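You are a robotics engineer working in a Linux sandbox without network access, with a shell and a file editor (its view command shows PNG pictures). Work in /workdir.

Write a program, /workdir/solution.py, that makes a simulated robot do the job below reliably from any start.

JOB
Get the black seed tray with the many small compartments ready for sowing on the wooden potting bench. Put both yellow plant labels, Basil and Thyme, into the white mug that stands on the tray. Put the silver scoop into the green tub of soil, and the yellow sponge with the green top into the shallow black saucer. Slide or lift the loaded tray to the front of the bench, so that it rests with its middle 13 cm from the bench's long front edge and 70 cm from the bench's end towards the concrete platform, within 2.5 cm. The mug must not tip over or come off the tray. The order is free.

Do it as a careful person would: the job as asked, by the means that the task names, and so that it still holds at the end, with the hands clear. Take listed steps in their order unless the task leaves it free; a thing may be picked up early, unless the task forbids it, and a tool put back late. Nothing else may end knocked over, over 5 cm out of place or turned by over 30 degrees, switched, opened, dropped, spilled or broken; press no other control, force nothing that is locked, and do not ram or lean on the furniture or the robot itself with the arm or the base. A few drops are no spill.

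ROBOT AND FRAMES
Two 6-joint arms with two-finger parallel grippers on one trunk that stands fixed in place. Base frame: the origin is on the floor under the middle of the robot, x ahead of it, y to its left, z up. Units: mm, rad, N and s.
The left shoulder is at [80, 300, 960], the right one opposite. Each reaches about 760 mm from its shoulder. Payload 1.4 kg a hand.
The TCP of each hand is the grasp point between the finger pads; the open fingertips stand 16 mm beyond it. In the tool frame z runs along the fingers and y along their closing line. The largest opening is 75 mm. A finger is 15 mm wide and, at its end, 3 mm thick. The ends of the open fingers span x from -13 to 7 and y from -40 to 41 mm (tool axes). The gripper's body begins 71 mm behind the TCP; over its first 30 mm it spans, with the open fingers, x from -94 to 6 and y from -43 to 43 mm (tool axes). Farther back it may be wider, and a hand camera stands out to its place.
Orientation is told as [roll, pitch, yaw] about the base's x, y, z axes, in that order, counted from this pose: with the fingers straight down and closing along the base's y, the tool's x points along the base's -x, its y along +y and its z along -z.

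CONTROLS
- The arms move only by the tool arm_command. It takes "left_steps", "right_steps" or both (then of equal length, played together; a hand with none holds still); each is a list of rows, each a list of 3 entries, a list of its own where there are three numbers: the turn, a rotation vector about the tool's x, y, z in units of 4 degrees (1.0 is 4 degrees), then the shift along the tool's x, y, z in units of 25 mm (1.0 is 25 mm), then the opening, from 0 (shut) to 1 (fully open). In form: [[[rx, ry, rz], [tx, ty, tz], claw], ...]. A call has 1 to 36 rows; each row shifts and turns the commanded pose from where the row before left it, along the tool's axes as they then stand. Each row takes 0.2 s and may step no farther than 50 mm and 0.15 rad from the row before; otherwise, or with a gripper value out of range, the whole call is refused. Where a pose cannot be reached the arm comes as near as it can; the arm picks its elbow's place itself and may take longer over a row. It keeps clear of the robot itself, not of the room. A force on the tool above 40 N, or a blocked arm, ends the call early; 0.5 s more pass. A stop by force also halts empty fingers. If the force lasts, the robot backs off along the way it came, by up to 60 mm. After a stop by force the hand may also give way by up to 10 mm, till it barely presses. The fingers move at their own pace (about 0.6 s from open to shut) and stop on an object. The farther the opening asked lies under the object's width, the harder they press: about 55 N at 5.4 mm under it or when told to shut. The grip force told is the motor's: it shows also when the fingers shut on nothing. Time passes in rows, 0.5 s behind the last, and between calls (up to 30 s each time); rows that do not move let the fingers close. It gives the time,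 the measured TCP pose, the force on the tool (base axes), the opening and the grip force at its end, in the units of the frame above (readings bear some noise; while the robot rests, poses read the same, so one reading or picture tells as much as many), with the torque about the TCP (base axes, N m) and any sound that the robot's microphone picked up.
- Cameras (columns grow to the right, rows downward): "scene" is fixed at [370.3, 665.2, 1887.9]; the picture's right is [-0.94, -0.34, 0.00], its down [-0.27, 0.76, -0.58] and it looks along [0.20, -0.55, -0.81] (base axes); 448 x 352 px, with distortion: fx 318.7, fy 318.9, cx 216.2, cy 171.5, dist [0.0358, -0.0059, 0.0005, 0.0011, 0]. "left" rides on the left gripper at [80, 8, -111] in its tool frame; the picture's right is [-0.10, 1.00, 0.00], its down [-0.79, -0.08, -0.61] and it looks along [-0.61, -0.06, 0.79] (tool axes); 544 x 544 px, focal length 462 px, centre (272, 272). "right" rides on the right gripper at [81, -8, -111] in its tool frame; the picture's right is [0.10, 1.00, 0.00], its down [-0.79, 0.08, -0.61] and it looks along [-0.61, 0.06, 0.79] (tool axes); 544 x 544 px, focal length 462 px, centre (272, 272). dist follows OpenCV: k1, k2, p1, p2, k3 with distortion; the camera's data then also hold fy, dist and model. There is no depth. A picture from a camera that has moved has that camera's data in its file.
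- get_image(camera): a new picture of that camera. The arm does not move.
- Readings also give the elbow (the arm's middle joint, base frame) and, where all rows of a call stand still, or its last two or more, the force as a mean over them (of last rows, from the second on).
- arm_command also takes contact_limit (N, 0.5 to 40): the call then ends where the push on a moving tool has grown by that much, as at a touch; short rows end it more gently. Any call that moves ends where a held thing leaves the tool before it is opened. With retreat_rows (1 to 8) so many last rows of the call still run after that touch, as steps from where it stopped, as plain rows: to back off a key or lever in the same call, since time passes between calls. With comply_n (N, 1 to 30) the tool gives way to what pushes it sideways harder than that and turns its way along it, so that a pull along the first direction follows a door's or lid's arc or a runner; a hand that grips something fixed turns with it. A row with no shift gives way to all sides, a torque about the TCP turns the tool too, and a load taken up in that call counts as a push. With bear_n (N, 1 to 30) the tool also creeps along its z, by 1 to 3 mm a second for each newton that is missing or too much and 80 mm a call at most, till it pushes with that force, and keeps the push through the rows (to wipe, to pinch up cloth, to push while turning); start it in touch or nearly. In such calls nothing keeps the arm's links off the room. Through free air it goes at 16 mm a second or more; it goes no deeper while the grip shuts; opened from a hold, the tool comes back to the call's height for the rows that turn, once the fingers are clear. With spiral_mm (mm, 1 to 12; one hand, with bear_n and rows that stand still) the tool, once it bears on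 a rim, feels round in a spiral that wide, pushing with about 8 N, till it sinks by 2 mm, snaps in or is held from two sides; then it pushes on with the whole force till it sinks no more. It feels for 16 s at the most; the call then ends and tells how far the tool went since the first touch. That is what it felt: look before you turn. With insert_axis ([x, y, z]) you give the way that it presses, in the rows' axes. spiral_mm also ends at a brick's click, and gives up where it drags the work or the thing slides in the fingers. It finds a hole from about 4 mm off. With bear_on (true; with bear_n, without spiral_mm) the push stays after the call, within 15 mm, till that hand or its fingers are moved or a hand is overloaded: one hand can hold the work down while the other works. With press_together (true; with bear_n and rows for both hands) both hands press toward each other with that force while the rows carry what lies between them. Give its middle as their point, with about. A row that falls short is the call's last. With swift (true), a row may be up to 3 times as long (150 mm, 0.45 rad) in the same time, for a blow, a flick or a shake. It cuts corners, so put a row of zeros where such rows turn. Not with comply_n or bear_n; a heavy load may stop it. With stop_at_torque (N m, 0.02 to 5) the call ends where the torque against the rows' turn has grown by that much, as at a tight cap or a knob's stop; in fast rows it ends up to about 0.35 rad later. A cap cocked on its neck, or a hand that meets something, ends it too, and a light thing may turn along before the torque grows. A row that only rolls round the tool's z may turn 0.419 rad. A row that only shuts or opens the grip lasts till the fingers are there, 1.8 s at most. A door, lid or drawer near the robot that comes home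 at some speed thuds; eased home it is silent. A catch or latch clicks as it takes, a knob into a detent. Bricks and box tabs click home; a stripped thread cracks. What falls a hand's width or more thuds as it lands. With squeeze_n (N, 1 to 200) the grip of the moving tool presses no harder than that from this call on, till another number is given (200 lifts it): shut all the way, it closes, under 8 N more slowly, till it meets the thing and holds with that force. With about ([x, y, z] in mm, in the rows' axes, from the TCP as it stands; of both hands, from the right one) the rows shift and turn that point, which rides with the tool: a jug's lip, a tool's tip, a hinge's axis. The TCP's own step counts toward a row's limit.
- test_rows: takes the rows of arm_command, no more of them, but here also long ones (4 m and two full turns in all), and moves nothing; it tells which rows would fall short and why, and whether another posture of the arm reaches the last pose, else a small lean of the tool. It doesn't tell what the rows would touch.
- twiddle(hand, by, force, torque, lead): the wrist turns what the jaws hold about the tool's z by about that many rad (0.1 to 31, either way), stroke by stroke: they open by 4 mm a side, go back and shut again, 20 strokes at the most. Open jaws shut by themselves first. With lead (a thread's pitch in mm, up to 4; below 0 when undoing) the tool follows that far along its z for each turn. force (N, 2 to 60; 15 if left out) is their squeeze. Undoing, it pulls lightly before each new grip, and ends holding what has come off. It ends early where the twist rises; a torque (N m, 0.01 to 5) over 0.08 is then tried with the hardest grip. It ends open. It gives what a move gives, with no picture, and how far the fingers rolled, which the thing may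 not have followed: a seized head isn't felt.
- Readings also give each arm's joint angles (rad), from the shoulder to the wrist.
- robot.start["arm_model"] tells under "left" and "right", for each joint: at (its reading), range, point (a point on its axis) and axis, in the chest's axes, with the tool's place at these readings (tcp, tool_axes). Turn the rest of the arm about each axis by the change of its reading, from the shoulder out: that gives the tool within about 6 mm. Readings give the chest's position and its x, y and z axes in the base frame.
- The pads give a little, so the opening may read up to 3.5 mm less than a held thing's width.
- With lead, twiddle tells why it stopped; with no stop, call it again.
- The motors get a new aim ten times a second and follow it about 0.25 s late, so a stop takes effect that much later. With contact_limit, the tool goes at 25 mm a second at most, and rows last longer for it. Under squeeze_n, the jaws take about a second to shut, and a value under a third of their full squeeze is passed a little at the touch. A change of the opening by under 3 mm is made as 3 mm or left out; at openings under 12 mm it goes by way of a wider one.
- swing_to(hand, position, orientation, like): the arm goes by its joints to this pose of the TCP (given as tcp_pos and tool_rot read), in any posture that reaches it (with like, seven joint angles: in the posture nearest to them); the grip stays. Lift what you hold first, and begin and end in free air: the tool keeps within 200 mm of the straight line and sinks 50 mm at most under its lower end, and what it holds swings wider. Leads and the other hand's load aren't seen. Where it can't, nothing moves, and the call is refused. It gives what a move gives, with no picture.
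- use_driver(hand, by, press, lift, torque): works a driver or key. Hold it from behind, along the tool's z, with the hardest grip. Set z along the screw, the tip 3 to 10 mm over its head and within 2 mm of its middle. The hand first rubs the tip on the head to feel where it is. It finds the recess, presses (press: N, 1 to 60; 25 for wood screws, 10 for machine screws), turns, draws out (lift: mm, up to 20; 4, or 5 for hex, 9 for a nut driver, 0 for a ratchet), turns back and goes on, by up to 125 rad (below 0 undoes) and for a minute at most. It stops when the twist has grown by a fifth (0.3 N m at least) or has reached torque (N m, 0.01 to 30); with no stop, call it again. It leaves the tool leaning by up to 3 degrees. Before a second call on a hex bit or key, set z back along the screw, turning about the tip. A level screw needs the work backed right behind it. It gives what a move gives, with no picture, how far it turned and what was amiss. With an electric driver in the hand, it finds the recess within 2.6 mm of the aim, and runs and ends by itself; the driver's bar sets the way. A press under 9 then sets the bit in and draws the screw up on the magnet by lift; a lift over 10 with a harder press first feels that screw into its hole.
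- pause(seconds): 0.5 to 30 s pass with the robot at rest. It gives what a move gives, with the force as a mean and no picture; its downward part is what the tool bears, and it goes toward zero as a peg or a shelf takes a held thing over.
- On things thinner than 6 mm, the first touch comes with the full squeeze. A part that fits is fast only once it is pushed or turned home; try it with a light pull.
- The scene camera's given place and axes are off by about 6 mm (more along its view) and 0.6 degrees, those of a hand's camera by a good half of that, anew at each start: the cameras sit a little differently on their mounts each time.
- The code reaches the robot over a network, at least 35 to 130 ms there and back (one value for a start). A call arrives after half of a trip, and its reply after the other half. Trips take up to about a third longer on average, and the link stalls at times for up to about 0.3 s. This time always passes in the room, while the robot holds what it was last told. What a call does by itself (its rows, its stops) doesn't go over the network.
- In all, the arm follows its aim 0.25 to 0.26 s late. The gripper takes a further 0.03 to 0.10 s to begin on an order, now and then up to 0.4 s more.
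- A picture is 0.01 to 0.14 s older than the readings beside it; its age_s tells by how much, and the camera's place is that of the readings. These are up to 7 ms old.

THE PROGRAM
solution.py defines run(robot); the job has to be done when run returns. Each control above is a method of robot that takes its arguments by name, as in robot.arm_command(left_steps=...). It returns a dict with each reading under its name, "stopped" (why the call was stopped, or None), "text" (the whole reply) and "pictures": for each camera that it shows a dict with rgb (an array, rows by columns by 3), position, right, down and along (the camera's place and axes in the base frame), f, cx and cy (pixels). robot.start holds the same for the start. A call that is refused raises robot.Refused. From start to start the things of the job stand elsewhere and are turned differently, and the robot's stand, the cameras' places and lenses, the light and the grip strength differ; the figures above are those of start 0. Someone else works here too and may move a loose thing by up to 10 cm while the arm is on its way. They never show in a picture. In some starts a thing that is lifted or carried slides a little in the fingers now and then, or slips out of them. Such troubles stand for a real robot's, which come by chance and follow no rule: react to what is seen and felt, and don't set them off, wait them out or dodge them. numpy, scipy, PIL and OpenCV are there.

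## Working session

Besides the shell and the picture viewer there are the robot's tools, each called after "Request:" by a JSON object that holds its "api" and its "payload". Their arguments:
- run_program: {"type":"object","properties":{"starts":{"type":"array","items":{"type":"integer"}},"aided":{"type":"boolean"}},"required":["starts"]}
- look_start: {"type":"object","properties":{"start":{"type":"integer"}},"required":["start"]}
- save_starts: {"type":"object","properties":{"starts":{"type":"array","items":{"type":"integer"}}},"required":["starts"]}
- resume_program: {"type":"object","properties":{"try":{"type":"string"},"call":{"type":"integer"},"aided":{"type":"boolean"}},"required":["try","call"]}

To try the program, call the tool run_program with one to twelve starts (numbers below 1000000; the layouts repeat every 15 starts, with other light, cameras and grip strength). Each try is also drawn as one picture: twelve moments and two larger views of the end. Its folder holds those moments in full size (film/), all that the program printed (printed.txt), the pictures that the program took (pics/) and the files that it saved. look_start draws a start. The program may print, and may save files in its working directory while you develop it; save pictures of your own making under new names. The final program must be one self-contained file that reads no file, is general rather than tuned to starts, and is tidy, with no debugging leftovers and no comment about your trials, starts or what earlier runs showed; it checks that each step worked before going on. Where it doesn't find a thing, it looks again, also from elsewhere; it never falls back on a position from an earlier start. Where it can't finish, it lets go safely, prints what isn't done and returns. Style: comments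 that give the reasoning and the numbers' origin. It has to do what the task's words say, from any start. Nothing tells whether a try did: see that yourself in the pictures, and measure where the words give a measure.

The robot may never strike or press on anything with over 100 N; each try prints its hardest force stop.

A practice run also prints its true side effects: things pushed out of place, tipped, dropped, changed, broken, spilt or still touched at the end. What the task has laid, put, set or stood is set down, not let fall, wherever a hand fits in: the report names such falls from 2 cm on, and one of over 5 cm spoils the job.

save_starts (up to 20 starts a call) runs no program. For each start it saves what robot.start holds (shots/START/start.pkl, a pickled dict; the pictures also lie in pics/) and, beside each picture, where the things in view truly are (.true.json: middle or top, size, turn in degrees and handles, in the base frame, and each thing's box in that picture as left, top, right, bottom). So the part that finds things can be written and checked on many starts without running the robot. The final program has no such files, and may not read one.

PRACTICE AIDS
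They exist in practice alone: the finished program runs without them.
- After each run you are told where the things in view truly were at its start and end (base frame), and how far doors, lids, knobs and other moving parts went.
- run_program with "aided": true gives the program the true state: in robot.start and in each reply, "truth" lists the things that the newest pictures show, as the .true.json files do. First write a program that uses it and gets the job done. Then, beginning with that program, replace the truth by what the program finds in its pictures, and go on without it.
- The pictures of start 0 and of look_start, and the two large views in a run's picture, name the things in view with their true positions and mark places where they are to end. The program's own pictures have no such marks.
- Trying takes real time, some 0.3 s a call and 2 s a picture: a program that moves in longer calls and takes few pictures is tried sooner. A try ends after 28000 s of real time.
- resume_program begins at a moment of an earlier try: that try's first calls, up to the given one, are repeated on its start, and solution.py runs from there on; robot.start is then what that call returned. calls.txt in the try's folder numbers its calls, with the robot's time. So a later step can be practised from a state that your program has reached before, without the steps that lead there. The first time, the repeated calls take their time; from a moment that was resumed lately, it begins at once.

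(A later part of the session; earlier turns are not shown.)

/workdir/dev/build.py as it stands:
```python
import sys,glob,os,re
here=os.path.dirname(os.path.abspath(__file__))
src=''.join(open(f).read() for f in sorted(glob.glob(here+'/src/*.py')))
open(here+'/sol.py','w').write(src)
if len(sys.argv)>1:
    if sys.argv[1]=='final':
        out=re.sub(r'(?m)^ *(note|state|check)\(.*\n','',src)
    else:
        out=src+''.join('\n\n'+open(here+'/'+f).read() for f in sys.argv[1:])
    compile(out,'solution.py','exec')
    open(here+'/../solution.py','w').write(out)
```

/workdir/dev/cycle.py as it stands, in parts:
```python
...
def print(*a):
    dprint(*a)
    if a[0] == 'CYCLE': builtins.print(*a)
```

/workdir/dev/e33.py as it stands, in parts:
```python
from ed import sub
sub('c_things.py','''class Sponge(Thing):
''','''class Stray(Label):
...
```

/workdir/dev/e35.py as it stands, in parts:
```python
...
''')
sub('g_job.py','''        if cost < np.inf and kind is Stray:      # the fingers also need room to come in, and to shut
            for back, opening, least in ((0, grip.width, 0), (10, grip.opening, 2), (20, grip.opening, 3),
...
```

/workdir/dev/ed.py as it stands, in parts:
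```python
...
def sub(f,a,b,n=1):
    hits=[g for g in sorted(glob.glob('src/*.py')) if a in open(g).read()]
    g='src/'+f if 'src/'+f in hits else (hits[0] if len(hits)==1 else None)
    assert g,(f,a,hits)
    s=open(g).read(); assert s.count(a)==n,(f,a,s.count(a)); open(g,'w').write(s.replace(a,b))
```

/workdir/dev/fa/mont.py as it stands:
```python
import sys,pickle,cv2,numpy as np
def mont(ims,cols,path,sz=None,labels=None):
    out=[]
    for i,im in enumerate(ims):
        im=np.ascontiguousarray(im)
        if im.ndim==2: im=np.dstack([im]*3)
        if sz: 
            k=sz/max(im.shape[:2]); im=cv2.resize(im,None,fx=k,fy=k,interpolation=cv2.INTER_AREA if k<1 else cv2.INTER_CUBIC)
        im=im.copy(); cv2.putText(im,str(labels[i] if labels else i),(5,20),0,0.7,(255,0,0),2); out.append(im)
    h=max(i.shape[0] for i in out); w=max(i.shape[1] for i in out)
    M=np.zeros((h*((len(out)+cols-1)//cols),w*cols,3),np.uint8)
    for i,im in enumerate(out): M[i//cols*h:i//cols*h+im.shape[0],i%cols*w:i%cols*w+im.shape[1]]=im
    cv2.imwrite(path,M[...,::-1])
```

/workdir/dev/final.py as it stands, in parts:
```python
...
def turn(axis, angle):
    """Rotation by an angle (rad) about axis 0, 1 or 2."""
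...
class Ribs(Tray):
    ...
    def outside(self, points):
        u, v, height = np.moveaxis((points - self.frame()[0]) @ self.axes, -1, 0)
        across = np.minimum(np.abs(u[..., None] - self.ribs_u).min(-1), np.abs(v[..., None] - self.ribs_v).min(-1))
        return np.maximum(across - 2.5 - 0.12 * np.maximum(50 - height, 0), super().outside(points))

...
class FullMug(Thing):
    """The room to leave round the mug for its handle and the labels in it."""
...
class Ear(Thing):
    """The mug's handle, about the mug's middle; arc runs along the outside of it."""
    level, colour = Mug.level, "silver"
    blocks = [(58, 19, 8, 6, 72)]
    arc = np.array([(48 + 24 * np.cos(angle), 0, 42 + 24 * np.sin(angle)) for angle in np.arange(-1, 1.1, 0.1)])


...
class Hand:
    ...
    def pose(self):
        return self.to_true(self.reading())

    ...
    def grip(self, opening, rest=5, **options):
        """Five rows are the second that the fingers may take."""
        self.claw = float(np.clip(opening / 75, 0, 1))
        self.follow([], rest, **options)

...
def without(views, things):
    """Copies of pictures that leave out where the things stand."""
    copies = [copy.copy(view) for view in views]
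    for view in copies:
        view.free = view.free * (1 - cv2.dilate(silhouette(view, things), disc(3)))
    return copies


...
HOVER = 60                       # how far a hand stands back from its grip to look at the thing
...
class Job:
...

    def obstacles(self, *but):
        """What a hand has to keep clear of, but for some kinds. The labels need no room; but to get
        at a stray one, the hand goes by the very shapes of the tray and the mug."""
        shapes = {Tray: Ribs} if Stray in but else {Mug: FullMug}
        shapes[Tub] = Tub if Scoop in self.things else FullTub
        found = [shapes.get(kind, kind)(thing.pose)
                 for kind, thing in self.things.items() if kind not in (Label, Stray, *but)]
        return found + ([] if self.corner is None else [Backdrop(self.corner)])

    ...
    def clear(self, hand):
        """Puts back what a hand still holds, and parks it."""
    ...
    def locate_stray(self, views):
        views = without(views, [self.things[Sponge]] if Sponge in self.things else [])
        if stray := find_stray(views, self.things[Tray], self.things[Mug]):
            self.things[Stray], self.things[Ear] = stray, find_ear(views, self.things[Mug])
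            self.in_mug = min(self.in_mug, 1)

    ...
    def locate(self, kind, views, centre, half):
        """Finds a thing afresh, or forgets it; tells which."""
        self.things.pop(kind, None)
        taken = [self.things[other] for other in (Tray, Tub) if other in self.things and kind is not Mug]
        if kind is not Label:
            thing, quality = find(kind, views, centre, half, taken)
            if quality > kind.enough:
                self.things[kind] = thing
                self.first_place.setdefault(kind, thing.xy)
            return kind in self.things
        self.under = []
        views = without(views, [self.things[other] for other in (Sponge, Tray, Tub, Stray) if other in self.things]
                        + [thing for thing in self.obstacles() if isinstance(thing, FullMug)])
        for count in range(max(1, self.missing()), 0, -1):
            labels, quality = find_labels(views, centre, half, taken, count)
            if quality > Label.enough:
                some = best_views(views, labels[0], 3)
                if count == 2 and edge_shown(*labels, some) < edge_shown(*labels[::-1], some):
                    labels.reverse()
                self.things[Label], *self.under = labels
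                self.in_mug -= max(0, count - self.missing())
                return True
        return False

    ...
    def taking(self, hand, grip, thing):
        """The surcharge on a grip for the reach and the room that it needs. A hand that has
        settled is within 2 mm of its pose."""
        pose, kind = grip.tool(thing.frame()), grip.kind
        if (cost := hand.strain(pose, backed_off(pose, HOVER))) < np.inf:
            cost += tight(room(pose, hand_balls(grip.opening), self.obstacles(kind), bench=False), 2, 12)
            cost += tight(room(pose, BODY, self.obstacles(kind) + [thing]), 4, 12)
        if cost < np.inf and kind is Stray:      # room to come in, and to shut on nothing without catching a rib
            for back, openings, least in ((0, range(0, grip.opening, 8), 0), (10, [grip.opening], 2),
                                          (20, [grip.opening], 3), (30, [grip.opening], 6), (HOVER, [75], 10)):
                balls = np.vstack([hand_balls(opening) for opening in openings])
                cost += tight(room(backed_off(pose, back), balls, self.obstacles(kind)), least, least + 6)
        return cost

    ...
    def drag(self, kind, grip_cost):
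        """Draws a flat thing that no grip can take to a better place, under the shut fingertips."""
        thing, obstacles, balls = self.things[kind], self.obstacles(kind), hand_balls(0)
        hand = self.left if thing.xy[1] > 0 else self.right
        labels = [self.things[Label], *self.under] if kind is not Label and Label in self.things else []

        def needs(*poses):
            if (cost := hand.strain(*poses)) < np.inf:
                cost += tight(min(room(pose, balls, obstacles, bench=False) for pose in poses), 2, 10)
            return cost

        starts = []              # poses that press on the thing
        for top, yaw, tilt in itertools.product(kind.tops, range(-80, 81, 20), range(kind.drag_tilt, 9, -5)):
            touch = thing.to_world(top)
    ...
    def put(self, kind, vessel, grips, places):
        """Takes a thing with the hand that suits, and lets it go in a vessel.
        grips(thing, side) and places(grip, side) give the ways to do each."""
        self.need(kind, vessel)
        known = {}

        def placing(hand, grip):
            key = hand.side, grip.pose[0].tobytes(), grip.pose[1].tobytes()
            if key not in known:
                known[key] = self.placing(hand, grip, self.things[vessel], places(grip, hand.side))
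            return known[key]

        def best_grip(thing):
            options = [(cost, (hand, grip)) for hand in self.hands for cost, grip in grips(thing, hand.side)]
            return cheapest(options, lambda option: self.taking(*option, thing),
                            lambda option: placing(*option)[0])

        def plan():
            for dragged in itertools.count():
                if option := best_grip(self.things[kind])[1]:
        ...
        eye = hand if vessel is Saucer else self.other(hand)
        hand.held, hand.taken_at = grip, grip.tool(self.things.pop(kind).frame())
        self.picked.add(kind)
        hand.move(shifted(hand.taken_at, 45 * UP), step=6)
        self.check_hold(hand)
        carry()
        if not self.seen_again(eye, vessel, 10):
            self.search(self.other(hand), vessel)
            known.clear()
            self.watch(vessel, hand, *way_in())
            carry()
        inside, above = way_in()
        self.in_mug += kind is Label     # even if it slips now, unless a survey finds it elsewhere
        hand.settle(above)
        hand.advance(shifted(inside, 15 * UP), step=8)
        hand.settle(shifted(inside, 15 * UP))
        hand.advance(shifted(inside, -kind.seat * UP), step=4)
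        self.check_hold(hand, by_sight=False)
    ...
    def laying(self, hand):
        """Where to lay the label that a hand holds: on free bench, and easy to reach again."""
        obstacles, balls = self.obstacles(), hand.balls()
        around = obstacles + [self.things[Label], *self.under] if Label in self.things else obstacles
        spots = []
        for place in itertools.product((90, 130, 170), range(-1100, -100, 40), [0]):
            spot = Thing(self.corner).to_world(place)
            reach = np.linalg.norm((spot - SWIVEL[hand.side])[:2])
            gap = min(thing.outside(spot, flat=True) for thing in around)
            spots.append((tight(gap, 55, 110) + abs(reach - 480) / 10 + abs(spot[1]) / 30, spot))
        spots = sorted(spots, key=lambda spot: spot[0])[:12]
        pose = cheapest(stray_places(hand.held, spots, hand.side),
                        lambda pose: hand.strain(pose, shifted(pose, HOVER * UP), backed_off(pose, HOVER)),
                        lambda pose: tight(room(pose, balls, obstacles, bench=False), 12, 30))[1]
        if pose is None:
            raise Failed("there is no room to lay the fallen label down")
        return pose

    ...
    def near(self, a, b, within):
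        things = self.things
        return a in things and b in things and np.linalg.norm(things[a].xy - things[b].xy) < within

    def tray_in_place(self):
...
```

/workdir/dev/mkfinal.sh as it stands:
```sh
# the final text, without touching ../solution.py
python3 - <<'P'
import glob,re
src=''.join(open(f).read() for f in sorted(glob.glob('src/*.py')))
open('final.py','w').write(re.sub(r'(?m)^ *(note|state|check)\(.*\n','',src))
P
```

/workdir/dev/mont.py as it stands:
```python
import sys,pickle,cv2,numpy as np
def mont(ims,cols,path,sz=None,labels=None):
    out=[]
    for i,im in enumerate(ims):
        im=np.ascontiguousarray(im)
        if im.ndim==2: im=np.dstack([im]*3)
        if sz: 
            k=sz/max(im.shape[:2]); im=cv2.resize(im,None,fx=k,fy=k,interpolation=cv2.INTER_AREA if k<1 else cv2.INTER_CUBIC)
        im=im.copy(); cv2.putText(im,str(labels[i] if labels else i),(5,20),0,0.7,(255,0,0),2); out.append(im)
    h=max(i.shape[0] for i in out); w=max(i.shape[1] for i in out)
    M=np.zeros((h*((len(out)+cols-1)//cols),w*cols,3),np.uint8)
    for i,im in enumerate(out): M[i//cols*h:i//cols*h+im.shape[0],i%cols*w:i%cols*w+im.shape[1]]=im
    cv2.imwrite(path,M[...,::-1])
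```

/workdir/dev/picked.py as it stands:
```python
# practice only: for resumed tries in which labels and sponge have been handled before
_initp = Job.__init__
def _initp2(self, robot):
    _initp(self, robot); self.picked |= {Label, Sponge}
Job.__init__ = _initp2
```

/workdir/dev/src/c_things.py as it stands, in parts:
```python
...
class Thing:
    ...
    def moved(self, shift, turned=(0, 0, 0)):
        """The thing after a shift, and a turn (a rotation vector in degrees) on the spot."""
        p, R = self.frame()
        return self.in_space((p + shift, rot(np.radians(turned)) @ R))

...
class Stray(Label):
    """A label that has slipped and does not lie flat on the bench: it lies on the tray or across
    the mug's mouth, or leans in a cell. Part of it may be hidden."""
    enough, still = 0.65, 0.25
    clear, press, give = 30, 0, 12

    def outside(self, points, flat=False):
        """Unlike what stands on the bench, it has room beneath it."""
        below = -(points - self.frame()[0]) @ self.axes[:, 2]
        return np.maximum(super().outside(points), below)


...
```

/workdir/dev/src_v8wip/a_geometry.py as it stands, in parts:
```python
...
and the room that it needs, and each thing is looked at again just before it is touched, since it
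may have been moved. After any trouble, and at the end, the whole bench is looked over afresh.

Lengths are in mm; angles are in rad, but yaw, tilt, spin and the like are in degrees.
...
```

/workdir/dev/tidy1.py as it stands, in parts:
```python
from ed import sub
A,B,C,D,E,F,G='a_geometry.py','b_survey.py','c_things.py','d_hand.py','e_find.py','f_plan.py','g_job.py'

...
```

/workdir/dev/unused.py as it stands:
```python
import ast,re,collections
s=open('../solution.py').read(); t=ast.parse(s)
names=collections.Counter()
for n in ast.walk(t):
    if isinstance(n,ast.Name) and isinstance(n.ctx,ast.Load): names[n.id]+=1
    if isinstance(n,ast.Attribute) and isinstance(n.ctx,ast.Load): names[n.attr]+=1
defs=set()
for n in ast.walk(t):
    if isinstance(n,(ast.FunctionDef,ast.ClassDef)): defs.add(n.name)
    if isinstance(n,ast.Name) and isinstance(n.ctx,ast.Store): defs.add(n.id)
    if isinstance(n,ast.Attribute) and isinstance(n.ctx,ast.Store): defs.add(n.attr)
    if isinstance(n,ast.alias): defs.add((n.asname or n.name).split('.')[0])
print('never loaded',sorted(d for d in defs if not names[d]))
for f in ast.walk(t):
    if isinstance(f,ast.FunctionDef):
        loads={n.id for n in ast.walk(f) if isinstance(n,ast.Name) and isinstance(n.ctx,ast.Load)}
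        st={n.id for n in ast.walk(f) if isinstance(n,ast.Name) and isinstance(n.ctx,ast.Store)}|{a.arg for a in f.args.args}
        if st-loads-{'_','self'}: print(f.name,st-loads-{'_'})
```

```bash
cd /workdir/dev; cat > e37.py <<'E'
from ed import sub
sub('c_things.py','''        across = np.minimum(np.abs(u[..., None] - self.ribs_u).min(-1), np.abs(v[..., None] - self.ribs_v).min(-1))
''','''        across = np.abs(np.concatenate([u[..., None] - self.ribs_u, v[..., None] - self.ribs_v], -1)).min(-1)
''')
sub('c_things.py','''    arc = np.array([(48 + 24 * np.cos(angle), 0, 42 + 24 * np.sin(angle)) for angle in np.arange(-1, 1.1, 0.1)])
''','''    arc = np.array([(48, 0, 42) + 24 * turn(1, angle)[:, 0] for angle in np.linspace(-1, 1, 21)])
''')
sub('g_job.py','''        views = without(views, [self.things[other] for other in (Sponge, Tray, Tub, Stray) if other in self.things]
                        + [thing for thing in self.obstacles() if isinstance(thing, FullMug)])
''','''        views = without(views, self.known(Sponge, Tray, Tub, Stray)
                        + [FullMug(mug.pose) for mug in self.known(Mug)])
''')
sub('g_job.py','''        taken = [self.things[other] for other in (Tray, Tub) if other in self.things and kind is not Mug]
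''','''        taken = [] if kind is Mug else self.known(Tray, Tub)
''')
sub('g_job.py','''        views = without(views, [self.things[Sponge]] if Sponge in self.things else [])
''','''        views = without(views, self.known(Sponge))
''')
sub('g_job.py','''    def obstacles(self, *but):
''','''    def known(self, *kinds):
        return [self.things[kind] for kind in kinds if kind in self.things]

    def obstacles(self, *but):
''')
sub('g_job.py','''        labels = [self.things[Label], *self.under] if kind is not Label and Label in self.things else []
''','''        labels = [] if kind is Label else self.known(Label) + self.under
''')
sub('g_job.py','''        around = obstacles + [self.things[Label], *self.under] if Label in self.things else obstacles
        spots = []
''','''        around, spots = obstacles + self.known(Label) + self.under, []
''')
sub('g_job.py','''        if cost < np.inf and kind is Stray:      # room to come in, and to shut on nothing without catching a rib
            for back, openings, least in ((0, range(0, grip.opening, 8), 0), (10, [grip.opening], 2),
                                          (20, [grip.opening], 3), (30, [grip.opening], 6), (HOVER, [75], 10)):
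''','''        if cost < np.inf and kind is Stray:
            # Among the ribs the fingers need room to come in, and to shut all the way if they miss.
            stages = [(0, range(0, grip.opening, 8), 0), (10, [grip.opening], 2), (20, [grip.opening], 3),
                      (kind.clear, [grip.opening], 6), (HOVER, [75], 10)]
            for back, openings, least in stages:
''')
sub('g_job.py','''        known = {}

        def placing(hand, grip):
            key = hand.side, grip.pose[0].tobytes(), grip.pose[1].tobytes()
            if key not in known:
                known[key] = self.placing(hand, grip, self.things[vessel], places(grip, hand.side))
            return known[key]
''','''        planned = {}

        def placing(hand, grip):
            key = hand.side, grip.pose[0].tobytes(), grip.pose[1].tobytes()
            if key not in planned:
                planned[key] = self.placing(hand, grip, self.things[vessel], places(grip, hand.side))
            return planned[key]
''')
sub('g_job.py','''            known.clear()
''','''            planned.clear()
''')
sub('g_job.py','''        things = self.things
        return a in things and b in things and np.linalg.norm(things[a].xy - things[b].xy) < within
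''','''        both = self.known(a, b)
        return len(both) == 2 and np.linalg.norm(both[0].xy - both[1].xy) < within
''')
E
python3 e37.py; sh mkfinal.sh; awk 'length>110 {print FILENAME": "NR": "$0}' final.py; sed 's#\.\./solution.py#final.py#' unused.py | python3; python3 build.py; python3 - <<'E'
from sol import *
print(np.allclose(sorted(map(tuple,Ear.arc.round(3))),sorted(map(tuple,np.array([(48 + 24 * np.cos(a), 0, 42 + 24 * np.sin(a)) for a in np.arange(-1, 1.05, 0.1)]).round(3)))))
E
grep -n "Stray.still\|\.still" final.py; diff <(cat src_v7/*.py) <(cat src/*.py) | grep -c '^>'
```

```text
never loaded ['_']
outside {'flat'}
True
1613:        if hand.held and hand.still_holds():
1776:            return old if agreement([Handle(old.pose)], [view]) > Handle.still else None
1780:        if quality > kind.still and shift < within:
1783:        if shift < 3 * within and agreement(before, [view]) > max(kind.still, 0.85 * quality):
1906:        if not hand.still_holds():
266
```

```bash
cd /workdir/dev; python3 - <<'E'
from ed import sub
sub('c_things.py','''    enough, still = 0.65, 0.25
    clear, press, give = 30, 0, 12

    def outside(self, points, flat=False):
''','''    enough, clear, press, give = 0.65, 30, 0, 12

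    def outside(self, points):
''')
sub('a_geometry.py','''may have been moved. After any trouble, and at the end, the whole bench is looked over afresh.
''','''may have been moved. After any trouble, and at the end, the whole bench is looked over afresh, and
what has slipped is picked up again from where it came to lie.
''')
E
python3 build.py dbg.py picked.py
```

```text
(no output)
```

Request:
{"api": "resume_program", "payload": {"try": "026_start79", "call": 146}}

```text
start 79: the program ran to its end; ended at 1068 s after 312 calls; force stops 0; side effects: none; picture: runs/044_start79/film.png
truly, at the start (base frame, mm): plant label middle [510.0, -170.0, 881.0], turned 1.0 degrees; enamel mug middle [597.0, 30.0, 970.0], turned 0.0 degrees; plant label middle [494.0, -221.0, 883.0], turned -76.0 degrees; soil scoop middle [487.0, 435.0, 901.0], turned 83.0 degrees; green soil tub middle [650.0, 410.0, 926.0], turned 0.0 degrees; sponge middle [646.0, -126.0, 896.0]; black pot saucer middle [630.0, -350.0, 892.0], turned 0.0 degrees; seed tray middle [602.0, 75.0, 905.0], turned 6.0 degrees; potting bench top top [760.0, -130.0, 880.0], turned -90.0 degrees; hand brush middle [540.0, -550.0, 919.0], turned -88.0 degrees; right potting bench drawer middle [680.0, -452.0, 741.0], slid to -0.0 (shut 0.0, open 385.0); left potting bench drawer middle [680.0, 193.0, 741.0], slid to 0.0 (shut 0.0, open 385.0)
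truly, at the end (base frame, mm): plant label middle [558.0, -128.0, 978.0], turned -53.0 degrees; enamel mug middle [577.0, -124.0, 970.0], turned 0.0 degrees; plant label middle [559.0, -123.0, 977.0], turned -63.0 degrees; soil scoop middle [641.0, 439.0, 951.0], turned 101.0 degrees; green soil tub middle [650.0, 410.0, 926.0], turned 0.0 degrees; sponge middle [629.0, -348.0, 900.0]; black pot saucer middle [630.0, -350.0, 892.0], turned 0.0 degrees; seed tray middle [582.0, -79.0, 905.0], turned 7.0 degrees; potting bench top top [760.0, -130.0, 880.0], turned -90.0 degrees; hand brush middle [540.0, -550.0, 919.0], turned -88.0 degrees
truly, parts that move: right potting bench drawer slides from 0 (shut) to 385 (open) mm: -0 at the start, -0 to -0 on the way, -0 at the end; left potting bench drawer slides from 0 (shut) to 385 (open) mm: 0 at the start, 0 to 0 on the way, 0 at the end; desk fan vanes turns from 0 (shut) to 180 (open) degrees: 0 at the start, 0 to 0 on the way, 0 at the end; small spray bottle trigger turns from 0 (shut) to 20 (open) degrees: -0 at the start, -0 to -0 on the way, -0 at the end; desk fan speed dial turns from 0 (shut) to 120 (open) degrees: 0 at the start, 0 to 0 on the way, 0 at the end
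Looking again, as the label was not found.
Looking again, as the fallen label is back on the bench.
The job is done.
```

```bash
cd /workdir/dev; grep -v '^route' ../runs/044_start79/debug.txt | cut -c1-200 | head -90
```

```text
corner [439.8 625.8   0.8] 0.030572018 22
tray [ 596.2   82.5 -173. ] 0.75
mug [580.4  36.8   0. ] 0.41
tub [642.2 420.4   0. ] 0.83
saucer [ 630.7 -342.9    0. ] 0.61
brush [ 538.9 -553.4   88. ] 0.69
filled saucer [58.1 65.5 64.7 79.3 68.4]
sponge [ 630.3 -338.1  176.5] 0.46
scoop [479.7 441.6  85.5] 0.46
filled mug [84.1 94.8 56.3 95.1]
stray [610.2  30.5 990. ] 4.0 [587.   27.6 972.7] [48.6 35.4 79.9] [-73.5 -32.9  59.2] 326.52 0.78 0.29 True
stray [590.2  -1.5 996. ] 2.0 [ 566.7   -2.3 1009.2] [ 57.9  54.2 -61. ] [  4.3 -76.6 -64.1] 70.1 0.67 0.55 False
stray [590.2  74.5 996. ] 1.9788849 [ 554.1   30.9 1018.4] [ 91.   11.7 -39.7] [-33.5 -35.4 -87.3] 47.49 0.77 0.02 False
stray [ 778.2   74.5 1014. ] 1.9556118 [749.4 107.5 983.3] [-34.5  62.  -70.4] [-40.3 -77.6 -48.5] -53.32 -0.53 -0.77 False
stray [ 570.2   62.5 1026. ] 1.9533095 [ 572.2   10.  1009.7] [41.5 90.2 12.3] [  0.1 -13.5  99.1] 35.94 0.77 0.36 False
labels [array([ 642.8, -343.8,  168. ])] 0.0
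survey at 409.8 in_mug 1 
Looking again, as the label was not found.
corner [438.8 626.8   0.8] 0.026529947 22
tray [ 595.8   82.3 -172.9] 0.75
mug [580.1  37.9   0. ] 0.39
tub [641.2 419.6   0. ] 0.84
saucer [ 630.4 -342.4    0. ] 0.61
brush [ 538.4 -550.2   91. ] 0.71
filled saucer [58.1 78.7 63.4 69.5 64.7]
sponge [ 632.5 -340.3    0.2] 0.49
scoop [478.5 441.4  85.2] 0.5
filled mug [83.2 44.2 93.8 94. ]
stray [605.8  58.3 996. ] 4.099462 [580.1  29.8 977.7] [63.8 33.2 69.5] [-71.4  -8.5  69.5] 406.07 0.8 0.27 True
stray [573.8  30.3 996. ] 2.9581053 [ 559.     2.6 1014.1] [ 51.5  72.9 -45. ] [-51.   68.3  52.3] 116.9 0.81 0.82 False
stray [ 553.8    2.3 1014. ] 2.0515902 [ 561.3   -0.3 1012.7] [ 56.9  61.3 -54.8] [ 48.  -78.9 -38.5] 114.64 0.81 0.76 False
stray [593.8  -1.7 996. ] 2.0 [ 565.3   -5.2 1008.2] [ 56.2  57.5 -59.4] [ 12.5 -76.9 -62.7] 96.16 0.68 0.63 False
stray [ 581.8   26.3 1026. ] 1.9979855 [ 558.7    4.  1014.7] [ 53.9  71.8 -44.1] [-64.2  68.9  33.6] 129.41 0.82 0.84 False
ear [580.1  37.9   5. ]
labels [array([ 639.8, -342.8, -178. ])] 0.0
survey at 532.6 in_mug 1 
plan right label [-56.   0.   1.] [-90.   0.  -0.]
confirm mug [-0.1  0.   0. ] 0.36 0.36 True
touch t 589.5 true [ 528.9  -35.9 1039.4] read-aim [-7.6  0.3  1.7] [0.1 0.5 0.8] roll -56.4 F [-3.2, -2.4, -0.8] open 23.9 0.1 None []
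down t 589.5 true [ 528.9  -35.9 1039.4] read-aim [-7.6  0.3  1.7] [0.1 0.5 0.8] roll -56.4 F [-3.2, -2.4, -0.8] open 23.9 0.1 None []
confirm mug [-0.1  0.4  0. ] 0.35 0.35 True
shut t 593.2 true [ 529.2  -35.8 1039.7] read-aim [-7.4  0.4  2. ] [0.1 0.6 0.5] roll -56.3 F [-3.5, -1.6, 0.0] open 10.2 11.7 None []
hold 10.2 [4. 0. 0.] 0.56 0.73
laying [ 491.3 -166.7  932. ] [ 539.  -152.   906.6] [47.8 14.8 86.6]
laid t 618.8 true [ 491.8 -165.7  932.7] read-aim [-3.9  5.4  7.1] [ 0.6 -0.7  0.5] roll 0.1 F [0.4, 1.5, 3.1] open 10.4 11.7 None []
Looking again, as the fallen label is back on the bench.
corner [437.9 622.8   0.8] 0.027002525 22
tray [594.6  82.7   6.6] 0.75
mug [578.9  37.4   0. ] 0.38
tub [640.5 418.8   0. ] 0.82
saucer [ 628.7 -342.2    0. ] 0.63
brush [ 536.5 -549.7   91. ] 0.73
filled saucer [58.1 64.9 60.8 77.5 72.6]
sponge [ 628.8 -341.1   -7.5] 0.5
scoop [478.5 441.9  84.5] 0.51
filled mug [86.  52.2 37.5 33.9 90.3]
stray [ 564.6 -117.3  888. ] 7.9036984 [ 532.1 -151.7  882. ] [95.2 30.5  1.7] [  2.5  -2.5 -99.9] 1034.48 0.95 0.88 False
stray [ 572.6   62.7 1008. ] 4.6697044 [572.7  36.6 980.2] [60.1 24.9 76. ] [ 65.8  38.5 -64.7] 359.66 0.91 0.17 True
labels [array([ 532.3, -151.8,   17.2])] 0.98
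survey at 723.9 in_mug 1 
plan left scoop [74.2  1.9 28.7] [-20.9 -39.5  -7. ]
confirm handle 0.64
touch t 774.3 true [487.7 517.8 913.6] read-aim [-2.4  1.9  0.8] [0.4 0.2 0.1] roll -39.8 F [0.3, 0.5, 2.5] open 46.1 0.0 None []
down t 775.5 true [485.5 516.6 910.2] read-aim [-1.3  2.3  1.7] [0.6 0.  0.1] roll -39.6 F [-1.1, 1.6, 1.8] open 46.1 0.1 None []
confirm handle 0.5
shut t 778.2 true [484.7 518.7 909.8] read-aim [-1.2  2.1  0.5] [0.6 0.1 0.1] roll -39.6 F [0.2, 1.6, 1.7] open 21.3 51.1 None []
confirm tub [0.2 0.5 0. ] 0.64 0.64 True
above t 797.3 true [ 614.8  510.6 1088.9] read-aim [ -3.4   2.6 -19.3] [-0.  3.  0.] roll -32.7 F [3.4, 1.4, -0.4] open 21.3 51.0 None []
inside t 807.6 true [616.6 510.9 992.5] read-aim [ -2.1   0.7 -14.8] [-0.1  2.   0. ] roll -34.2 F [5.0, 1.5, 1.0] open 21.3 51.1 None []
filled tub [35.4]
plan right label [37.9  0.  16.6] [-25.   0.  -0.]
confirm label [-0.2  0.   0.4] 0.96 0.96 True
touch t 853.1 true [ 568.8 -140.   895.6] read-aim [-5.3  6.4 16.6] [ 0.8 -0.8  0.3] roll -0.0 F [8.9, 2.7, 7.2] open 75.0 0.0 None []
down t 853.1 true [ 568.8 -140.   895.6] read-aim [-5.3  6.4 16.6] [ 0.8 -0.8  0.3] roll -0.0 F [8.9, 2.7, 7.2] open 75.0 0.0 None []
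confirm label [ 0.1 -0.2 -0.2] 0.93 0.94 True
shut t 856.7 true [ 571.9 -137.5  896. ] read-aim [-2.1  7.7 16.2] [ 1.2 -1.5  0.4] roll 0.1 F [3.9, 1.2, 5.5] open 61.2 13.7 None []
hold 61.2 [-3.   1.  -1.5] 0.63 0.84
hold 61.2 [ 0.   0.5 -2.5] 0.8 0.85
confirm mug [-0.1  0.   0. ] 0.32 0.32 True
above t 877.0 true [ 571.3   25.8 1142.1] read-aim [-7.8  2.9  4.4] [ 0.6 -0.3  0.2] roll -0.0 F [-5.2, -1.8, -0.7] open 61.2 13.6 None []
inside t 885.7 true [ 572.5   24.6 1032.4] read-aim [-5.7  4.4 11.1] [ 0.5 -0.4  0.5] roll 0.1 F [-0.1, 0.4, 1.7] open 61.2 13.5 None []
filled mug [40.6]
plan left tray [ 21.  105.   49.5] [-40.   0.  -0.]
confirm tray [-0.9  0.6 -0.4] 0.81 0.8 True
touch t 920.0 true [603.8 190.5 931.7] read-aim [-3.1 -0.6 -1.4] [-0.2 -0.2  0.1] roll 0.1 F [0.0, -0.4, 0.5] open 32.3 0.0 None []
down t 920.0 true [603.8 190.5 931.7] read-aim [-3.1 -0.6 -1.4] [-0.2 -0.2  0.1] roll 0.1 F [0.0, -0.4, 0.5] open 32.3 0.0 None []
confirm tray [-2.5 -1.6 -1.6] 0.69 0.84 True
shut t 924.0 true [603.8 188.  931.5] read-aim [-3.  -0.9 -1.9] [-0.5 -0.1  0.3] roll -0.3 F [-1.8, 0.7, 0.0] open 10.4 17.4 None []
slid t 932.2 true [589.3  30.8 933.5] read-aim [ 5.8 -1.7  0.5] [-1.2 -1.4  0.3] roll -1.0 F [8.0, -4.3, 3.3] open 10.2 10.6 None []
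relaxed t 933.5 true [589.8  30.6 933. ] read-aim [ 0.4 -0.1 -0.4] [-0.6 -0.4  0.2] roll -1.6 F [3.3, -2.2, 2.1] open 10.1 10.3 None []
```

```bash
cd /workdir/dev; rm -rf src_v8wip src_v8; cp -r src src_v8; python3 build.py final; md5sum ../solution.py; cp ../solution.py solution_v8.py; python3 unused.py; awk 'length>110' ../solution.py; grep -nE "note\(|state\(|check\(|open\(" ../solution.py
```

```text
56b3c900c366203214387e1068cdf4d3  ../solution.py
never loaded ['_']
```

Request:
{"api": "run_program", "payload": {"starts": [109,110,111,112,113,114]}}

```text
start 109: the program ran to its end; ended at 672 s after 305 calls; force stops 0; side effects: none; picture: runs/045_start109/film.png
truly, at the start (base frame, mm): plant label middle [510.0, -170.0, 881.0], turned 1.0 degrees; enamel mug middle [597.0, 30.0, 970.0], turned 0.0 degrees; plant label middle [494.0, -221.0, 883.0], turned -76.0 degrees; soil scoop middle [487.0, 435.0, 901.0], turned 83.0 degrees; green soil tub middle [650.0, 410.0, 926.0], turned 0.0 degrees; sponge middle [646.0, -126.0, 896.0]; black pot saucer middle [630.0, -350.0, 892.0], turned 0.0 degrees; seed tray middle [602.0, 75.0, 905.0], turned 6.0 degrees; potting bench top top [760.0, -130.0, 880.0], turned -90.0 degrees; right potting bench drawer middle [680.0, -452.0, 741.0], slid to -0.0 (shut 0.0, open 385.0); left potting bench drawer middle [680.0, 193.0, 741.0], slid to 0.0 (shut 0.0, open 385.0)
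truly, at the end (base frame, mm): plant label middle [560.0, -118.0, 980.0], turned -84.0 degrees; enamel mug middle [581.0, -122.0, 970.0], turned 1.0 degrees; plant label middle [564.0, -124.0, 976.0], turned -61.0 degrees; soil scoop middle [643.0, 439.0, 951.0], turned 99.0 degrees; green soil tub middle [650.0, 410.0, 926.0], turned 0.0 degrees; sponge middle [632.0, -351.0, 900.0]; black pot saucer middle [630.0, -350.0, 892.0], turned 0.0 degrees; seed tray middle [587.0, -75.0, 905.0], turned 5.0 degrees; potting bench top top [760.0, -130.0, 880.0], turned -90.0 degrees; hand brush middle [540.0, -550.0, 919.0], turned -88.0 degrees
truly, parts that move: right potting bench drawer slides from 0 (shut) to 385 (open) mm: -0 at the start, -0 to -0 on the way, -0 at the end; left potting bench drawer slides from 0 (shut) to 385 (open) mm: 0 at the start, 0 to 0 on the way, 0 at the end; desk fan vanes turns from 0 (shut) to 180 (open) degrees: 0 at the start, 0 to 0 on the way, 0 at the end; desk fan speed dial turns from 0 (shut) to 120 (open) degrees: 0 at the start, 0 to 0 on the way, 0 at the end; small spray bottle trigger turns from 0 (shut) to 20 (open) degrees: -0 at the start, -0 to -0 on the way, -0 at the end
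The job is done.

start 110: the program ran to its end; ended at 678 s after 317 calls; force stops 0; side effects: none; picture: runs/045_start110/film.png
truly, at the start (base frame, mm): plant label middle [510.0, -170.0, 883.0], turned 0.0 degrees; enamel mug middle [584.0, 56.0, 970.0], turned 0.0 degrees; plant label middle [503.0, -194.0, 881.0], turned 8.0 degrees; soil scoop middle [495.0, 390.0, 901.0], turned 90.0 degrees; green soil tub middle [657.0, 426.0, 926.0], turned 92.0 degrees; sponge middle [607.0, -197.0, 896.0]; black pot saucer middle [630.0, -350.0, 892.0], turned 0.0 degrees; seed tray middle [589.0, 101.0, 905.0], turned 6.0 degrees; potting bench top top [760.0, -130.0, 880.0], turned -90.0 degrees; hand brush middle [540.0, -550.0, 919.0], turned -88.0 degrees; left potting bench drawer middle [680.0, 193.0, 741.0], slid to 0.0 (shut 0.0, open 385.0); right potting bench drawer middle [680.0, -452.0, 741.0], slid to -0.0 (shut 0.0, open 385.0)
truly, at the end (base frame, mm): plant label middle [571.0, -128.0, 976.0], turned -9.0 degrees; enamel mug middle [584.0, -125.0, 970.0], turned 0.0 degrees; plant label middle [563.0, -126.0, 981.0], turned -40.0 degrees; soil scoop middle [646.0, 459.0, 953.0], turned 106.0 degrees; green soil tub middle [657.0, 426.0, 926.0], turned 92.0 degrees; sponge middle [628.0, -349.0, 900.0]; black pot saucer middle [632.0, -346.0, 892.0], turned 1.0 degrees; seed tray middle [589.0, -79.0, 905.0], turned 6.0 degrees; hand brush middle [540.0, -550.0, 919.0], turned -88.0 degrees
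truly, parts that move: left potting bench drawer slides from 0 (shut) to 385 (open) mm: 0 at the start, 0 to 0 on the way, 0 at the end; right potting bench drawer slides from 0 (shut) to 385 (open) mm: -0 at the start, -0 to -0 on the way, -0 at the end; desk fan speed dial turns from 0 (shut) to 120 (open) degrees: 0 at the start, 0 to 0 on the way, 0 at the end; desk fan vanes turns from 0 (shut) to 180 (open) degrees: 0 at the start, 0 to 0 on the way, 0 at the end; small spray bottle trigger turns from 0 (shut) to 20 (open) degrees: -0 at the start, -0 to -0 on the way, -0 at the end
Looking again, as the right arm was stopped: stopped in row 10 (right hand): the held thing left the tool; the commanded pose is now the measured one.
The job is done.

start 111: the program ran to its end; ended at 538 s after 247 calls; force stops 0; side effects: none; picture: runs/045_start111/film.png
truly, at the start (base frame, mm): plant label middle [510.0, -270.0, 883.0], turned 0.0 degrees; enamel mug middle [580.0, -66.0, 970.0], turned 0.0 degrees; plant label middle [476.0, -294.0, 881.0], turned -2.0 degrees; soil scoop middle [495.0, 290.0, 901.0], turned 90.0 degrees; green soil tub middle [676.0, 412.0, 926.0], turned -1.0 degrees; sponge middle [693.0, -233.0, 896.0]; black pot saucer middle [630.0, -450.0, 892.0], turned 0.0 degrees; seed tray middle [585.0, -21.0, 905.0], turned 6.0 degrees; potting bench top top [760.0, -230.0, 880.0], turned -90.0 degrees; hand brush middle [540.0, -650.0, 919.0], turned -88.0 degrees; left potting bench drawer middle [680.0, 93.0, 741.0], slid to 0.0 (shut 0.0, open 385.0); right potting bench drawer middle [680.0, -552.0, 741.0], slid to -0.0 (shut 0.0, open 385.0)
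truly, at the end (base frame, mm): plant label middle [575.0, -218.0, 975.0], turned 130.0 degrees; enamel mug middle [582.0, -225.0, 970.0], turned 1.0 degrees; plant label middle [564.0, -226.0, 976.0], turned -71.0 degrees; soil scoop middle [665.0, 442.0, 952.0], turned 103.0 degrees; green soil tub middle [676.0, 412.0, 926.0], turned -1.0 degrees; sponge middle [636.0, -451.0, 900.0]; black pot saucer middle [630.0, -450.0, 892.0], turned 0.0 degrees; seed tray middle [586.0, -178.0, 905.0], turned 7.0 degrees; potting bench top top [760.0, -230.0, 880.0], turned -90.0 degrees; hand brush middle [540.0, -650.0, 919.0], turned -88.0 degrees
truly, parts that move: left potting bench drawer slides from 0 (shut) to 385 (open) mm: 0 at the start, 0 to 0 on the way, 0 at the end; right potting bench drawer slides from 0 (shut) to 385 (open) mm: -0 at the start, -0 to -0 on the way, -0 at the end; small spray bottle trigger turns from 0 (shut) to 20 (open) degrees: -0 at the start, -0 to -0 on the way, -0 at the end
The job is done.

start 112: the program ran to its end; ended at 583 s after 265 calls; force stops 0; side effects: none; picture: runs/045_start112/film.png
truly, at the start (base frame, mm): plant label middle [511.0, -268.0, 883.0], turned 3.0 degrees; enamel mug middle [578.0, -55.0, 970.0], turned 0.0 degrees; plant label middle [494.0, -295.0, 881.0], turned -75.0 degrees; soil scoop middle [479.0, 242.0, 901.0], turned 89.0 degrees; green soil tub middle [665.0, 337.0, 926.0], turned 168.0 degrees; sponge middle [679.0, -244.0, 896.0]; black pot saucer middle [630.0, -450.0, 892.0], turned 0.0 degrees; seed tray middle [583.0, -10.0, 905.0], turned 6.0 degrees; potting bench top top [760.0, -230.0, 880.0], turned -90.0 degrees; hand brush middle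 [540.0, -650.0, 919.0], turned -88.0 degrees; right potting bench drawer middle [680.0, -552.0, 741.0], slid to -0.0 (shut 0.0, open 385.0)
truly, at the end (base frame, mm): plant label middle [562.0, -220.0, 976.0], turned -118.0 degrees; enamel mug middle [579.0, -222.0, 970.0], turned 2.0 degrees; plant label middle [559.0, -228.0, 981.0], turned -82.0 degrees; soil scoop middle [675.0, 382.0, 955.0], turned 98.0 degrees; green soil tub middle [650.0, 335.0, 926.0], turned 173.0 degrees; sponge middle [632.0, -450.0, 900.0]; black pot saucer middle [630.0, -450.0, 892.0], turned 0.0 degrees; seed tray middle [583.0, -177.0, 905.0], turned 8.0 degrees; potting bench top top [760.0, -230.0, 880.0], turned -90.0 degrees; hand brush middle [540.0, -650.0, 919.0], turned -88.0 degrees
truly, parts that move: right potting bench drawer slides from 0 (shut) to 385 (open) mm: -0 at the start, -0 to -0 on the way, -0 at the end; left potting bench drawer slides from 0 (shut) to 385 (open) mm: 0 at the start, 0 to 0 on the way, 0 at the end; small spray bottle trigger turns from 0 (shut) to 20 (open) degrees: -0 at the start, -0 to -0 on the way, -0 at the end; desk fan speed dial turns from 0 (shut) to 120 (open) degrees: 0 at the start, 0 to 0 on the way, 0 at the end
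The job is done.

start 113: the program ran to its end; ended at 523 s after 255 calls; force stops 0; side effects: none; picture: runs/045_start113/film.png
truly, at the start (base frame, mm): plant label middle [509.0, -170.0, 883.0], turned -2.0 degrees; enamel mug middle [645.0, 35.0, 970.0], turned 0.0 degrees; plant label middle [520.0, -230.0, 881.0], turned 0.0 degrees; soil scoop middle [495.0, 390.0, 901.0], turned 90.0 degrees; green soil tub middle [650.0, 410.0, 926.0], turned 0.0 degrees; sponge middle [650.0, -200.0, 896.0]; black pot saucer middle [630.0, -350.0, 892.0], turned 0.0 degrees; seed tray middle [650.0, 80.0, 905.0], turned 6.0 degrees; potting bench top top [760.0, -130.0, 880.0], turned -90.0 degrees; hand brush middle [540.0, -550.0, 919.0], turned -88.0 degrees; left potting bench drawer middle [680.0, 193.0, 741.0], slid to 0.0 (shut 0.0, open 385.0); right potting bench drawer middle [680.0, -452.0, 741.0], slid to -0.0 (shut 0.0, open 385.0)
truly, at the end (base frame, mm): enamel mug middle [585.0, -127.0, 970.0], turned 1.0 degrees; plant label middle [565.0, -125.0, 977.0], turned -100.0 degrees; soil scoop middle [638.0, 439.0, 951.0], turned 100.0 degrees; green soil tub middle [650.0, 410.0, 926.0], turned 0.0 degrees; sponge middle [630.0, -350.0, 900.0]; black pot saucer middle [630.0, -350.0, 892.0], turned 0.0 degrees; seed tray middle [589.0, -79.0, 905.0], turned 6.0 degrees; potting bench top top [760.0, -130.0, 880.0], turned -90.0 degrees; hand brush middle [540.0, -550.0, 919.0], turned -88.0 degrees
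truly, parts that move: left potting bench drawer slides from 0 (shut) to 385 (open) mm: 0 at the start, 0 to 0 on the way, 0 at the end; right potting bench drawer slides from 0 (shut) to 385 (open) mm: -0 at the start, -0 to -0 on the way, -0 at the end; desk fan vanes turns from 0 (shut) to 180 (open) degrees: 0 at the start, 0 to 0 on the way, 0 at the end; small spray bottle trigger turns from 0 (shut) to 20 (open) degrees: -0 at the start, -0 to -0 on the way, -0 at the end; desk fan speed dial turns from 0 (shut) to 120 (open) degrees: 0 at the start, 0 to 0 on the way, 0 at the end
The job is done.

start 114: the program ran to its end; ended at 700 s after 321 calls; force stops 0; side effects: none; picture: runs/045_start114/film.png
truly, at the start (base frame, mm): plant label middle [562.0, -170.0, 883.0], turned 3.0 degrees; enamel mug middle [630.0, 54.0, 970.0], turned 0.0 degrees; plant label middle [545.0, -223.0, 881.0], turned -16.0 degrees; soil scoop middle [545.0, 390.0, 901.0], turned 90.0 degrees; green soil tub middle [710.0, 370.0, 926.0], turned 1.0 degrees; sponge middle [706.0, -110.0, 896.0]; black pot saucer middle [680.0, -350.0, 892.0], turned 0.0 degrees; seed tray middle [635.0, 99.0, 905.0], turned 6.0 degrees; potting bench top top [810.0, -130.0, 880.0], turned -90.0 degrees; hand brush middle [590.0, -550.0, 919.0], turned -88.0 degrees; left potting bench drawer middle [730.0, 193.0, 741.0], slid to 0.0 (shut 0.0, open 385.0); right potting bench drawer middle [730.0, -452.0, 741.0], slid to -0.0 (shut 0.0, open 385.0)
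truly, at the end (base frame, mm): plant label middle [615.0, -131.0, 977.0], turned -116.0 degrees; enamel mug middle [631.0, -134.0, 970.0], turned 6.0 degrees; plant label middle [610.0, -134.0, 978.0], turned -100.0 degrees; soil scoop middle [700.0, 405.0, 952.0], turned 111.0 degrees; green soil tub middle [710.0, 370.0, 926.0], turned 1.0 degrees; sponge middle [681.0, -355.0, 900.0]; black pot saucer middle [680.0, -350.0, 892.0], turned 0.0 degrees; seed tray middle [630.0, -83.0, 905.0], turned 11.0 degrees; hand brush middle [590.0, -553.0, 919.0], turned -88.0 degrees
truly, parts that move: left potting bench drawer slides from 0 (shut) to 385 (open) mm: 0 at the start, 0 to 0 on the way, 0 at the end; right potting bench drawer slides from 0 (shut) to 385 (open) mm: -0 at the start, -0 to -0 on the way, -0 at the end; small spray bottle trigger turns from 0 (shut) to 20 (open) degrees: -0 at the start, -0 to -0 on the way, -0 at the end; desk fan speed dial turns from 0 (shut) to 120 (open) degrees: 0 at the start, 0 to 0 on the way, 0 at the end
Looking again, as the tray did not arrive.
The job is done.
```

```bash
cd /workdir/dev; cat mugs.py; python3 mugs.py 045_start113:569:-127
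```

```text
# the last pictures of a run that look down into the mug; arguments: run:x:y ...
from frompics import *
from mont import mont
ims=[];lab=[]
for a in sys.argv[1:]:
    run,x,y=a.split(':'); p=np.array([float(x)-16,float(y),1000]); got=[]
    for n,side,d,reading in list(pics(run))[-30:]:
        v=View(d,side,reading,75.0); u=v.project(p); ray=p-v.c
        if (u>40).all() and (u<504).all() and v.free[int(u[1]),int(u[0])]:
            got.append((ray[2]/np.linalg.norm(ray),n,v,u.astype(int),np.linalg.norm(ray)))
    got=sorted(got,key=lambda g:g[0])[:5]
    for _,n,v,u,dist in got:
        h=int(462*75/dist); im=cv2.copyMakeBorder(v.rgb,h,h,h,h,0)[u[1]:u[1]+2*h,u[0]:u[0]+2*h]; ims.append(im); lab.append(run.split('start')[1]+' '+str(n))
    for _ in range(5-len(got)): ims.append(np.zeros((10,10,3),np.uint8)); lab.append('')
mont(ims,5,'b.png',260,lab)
```

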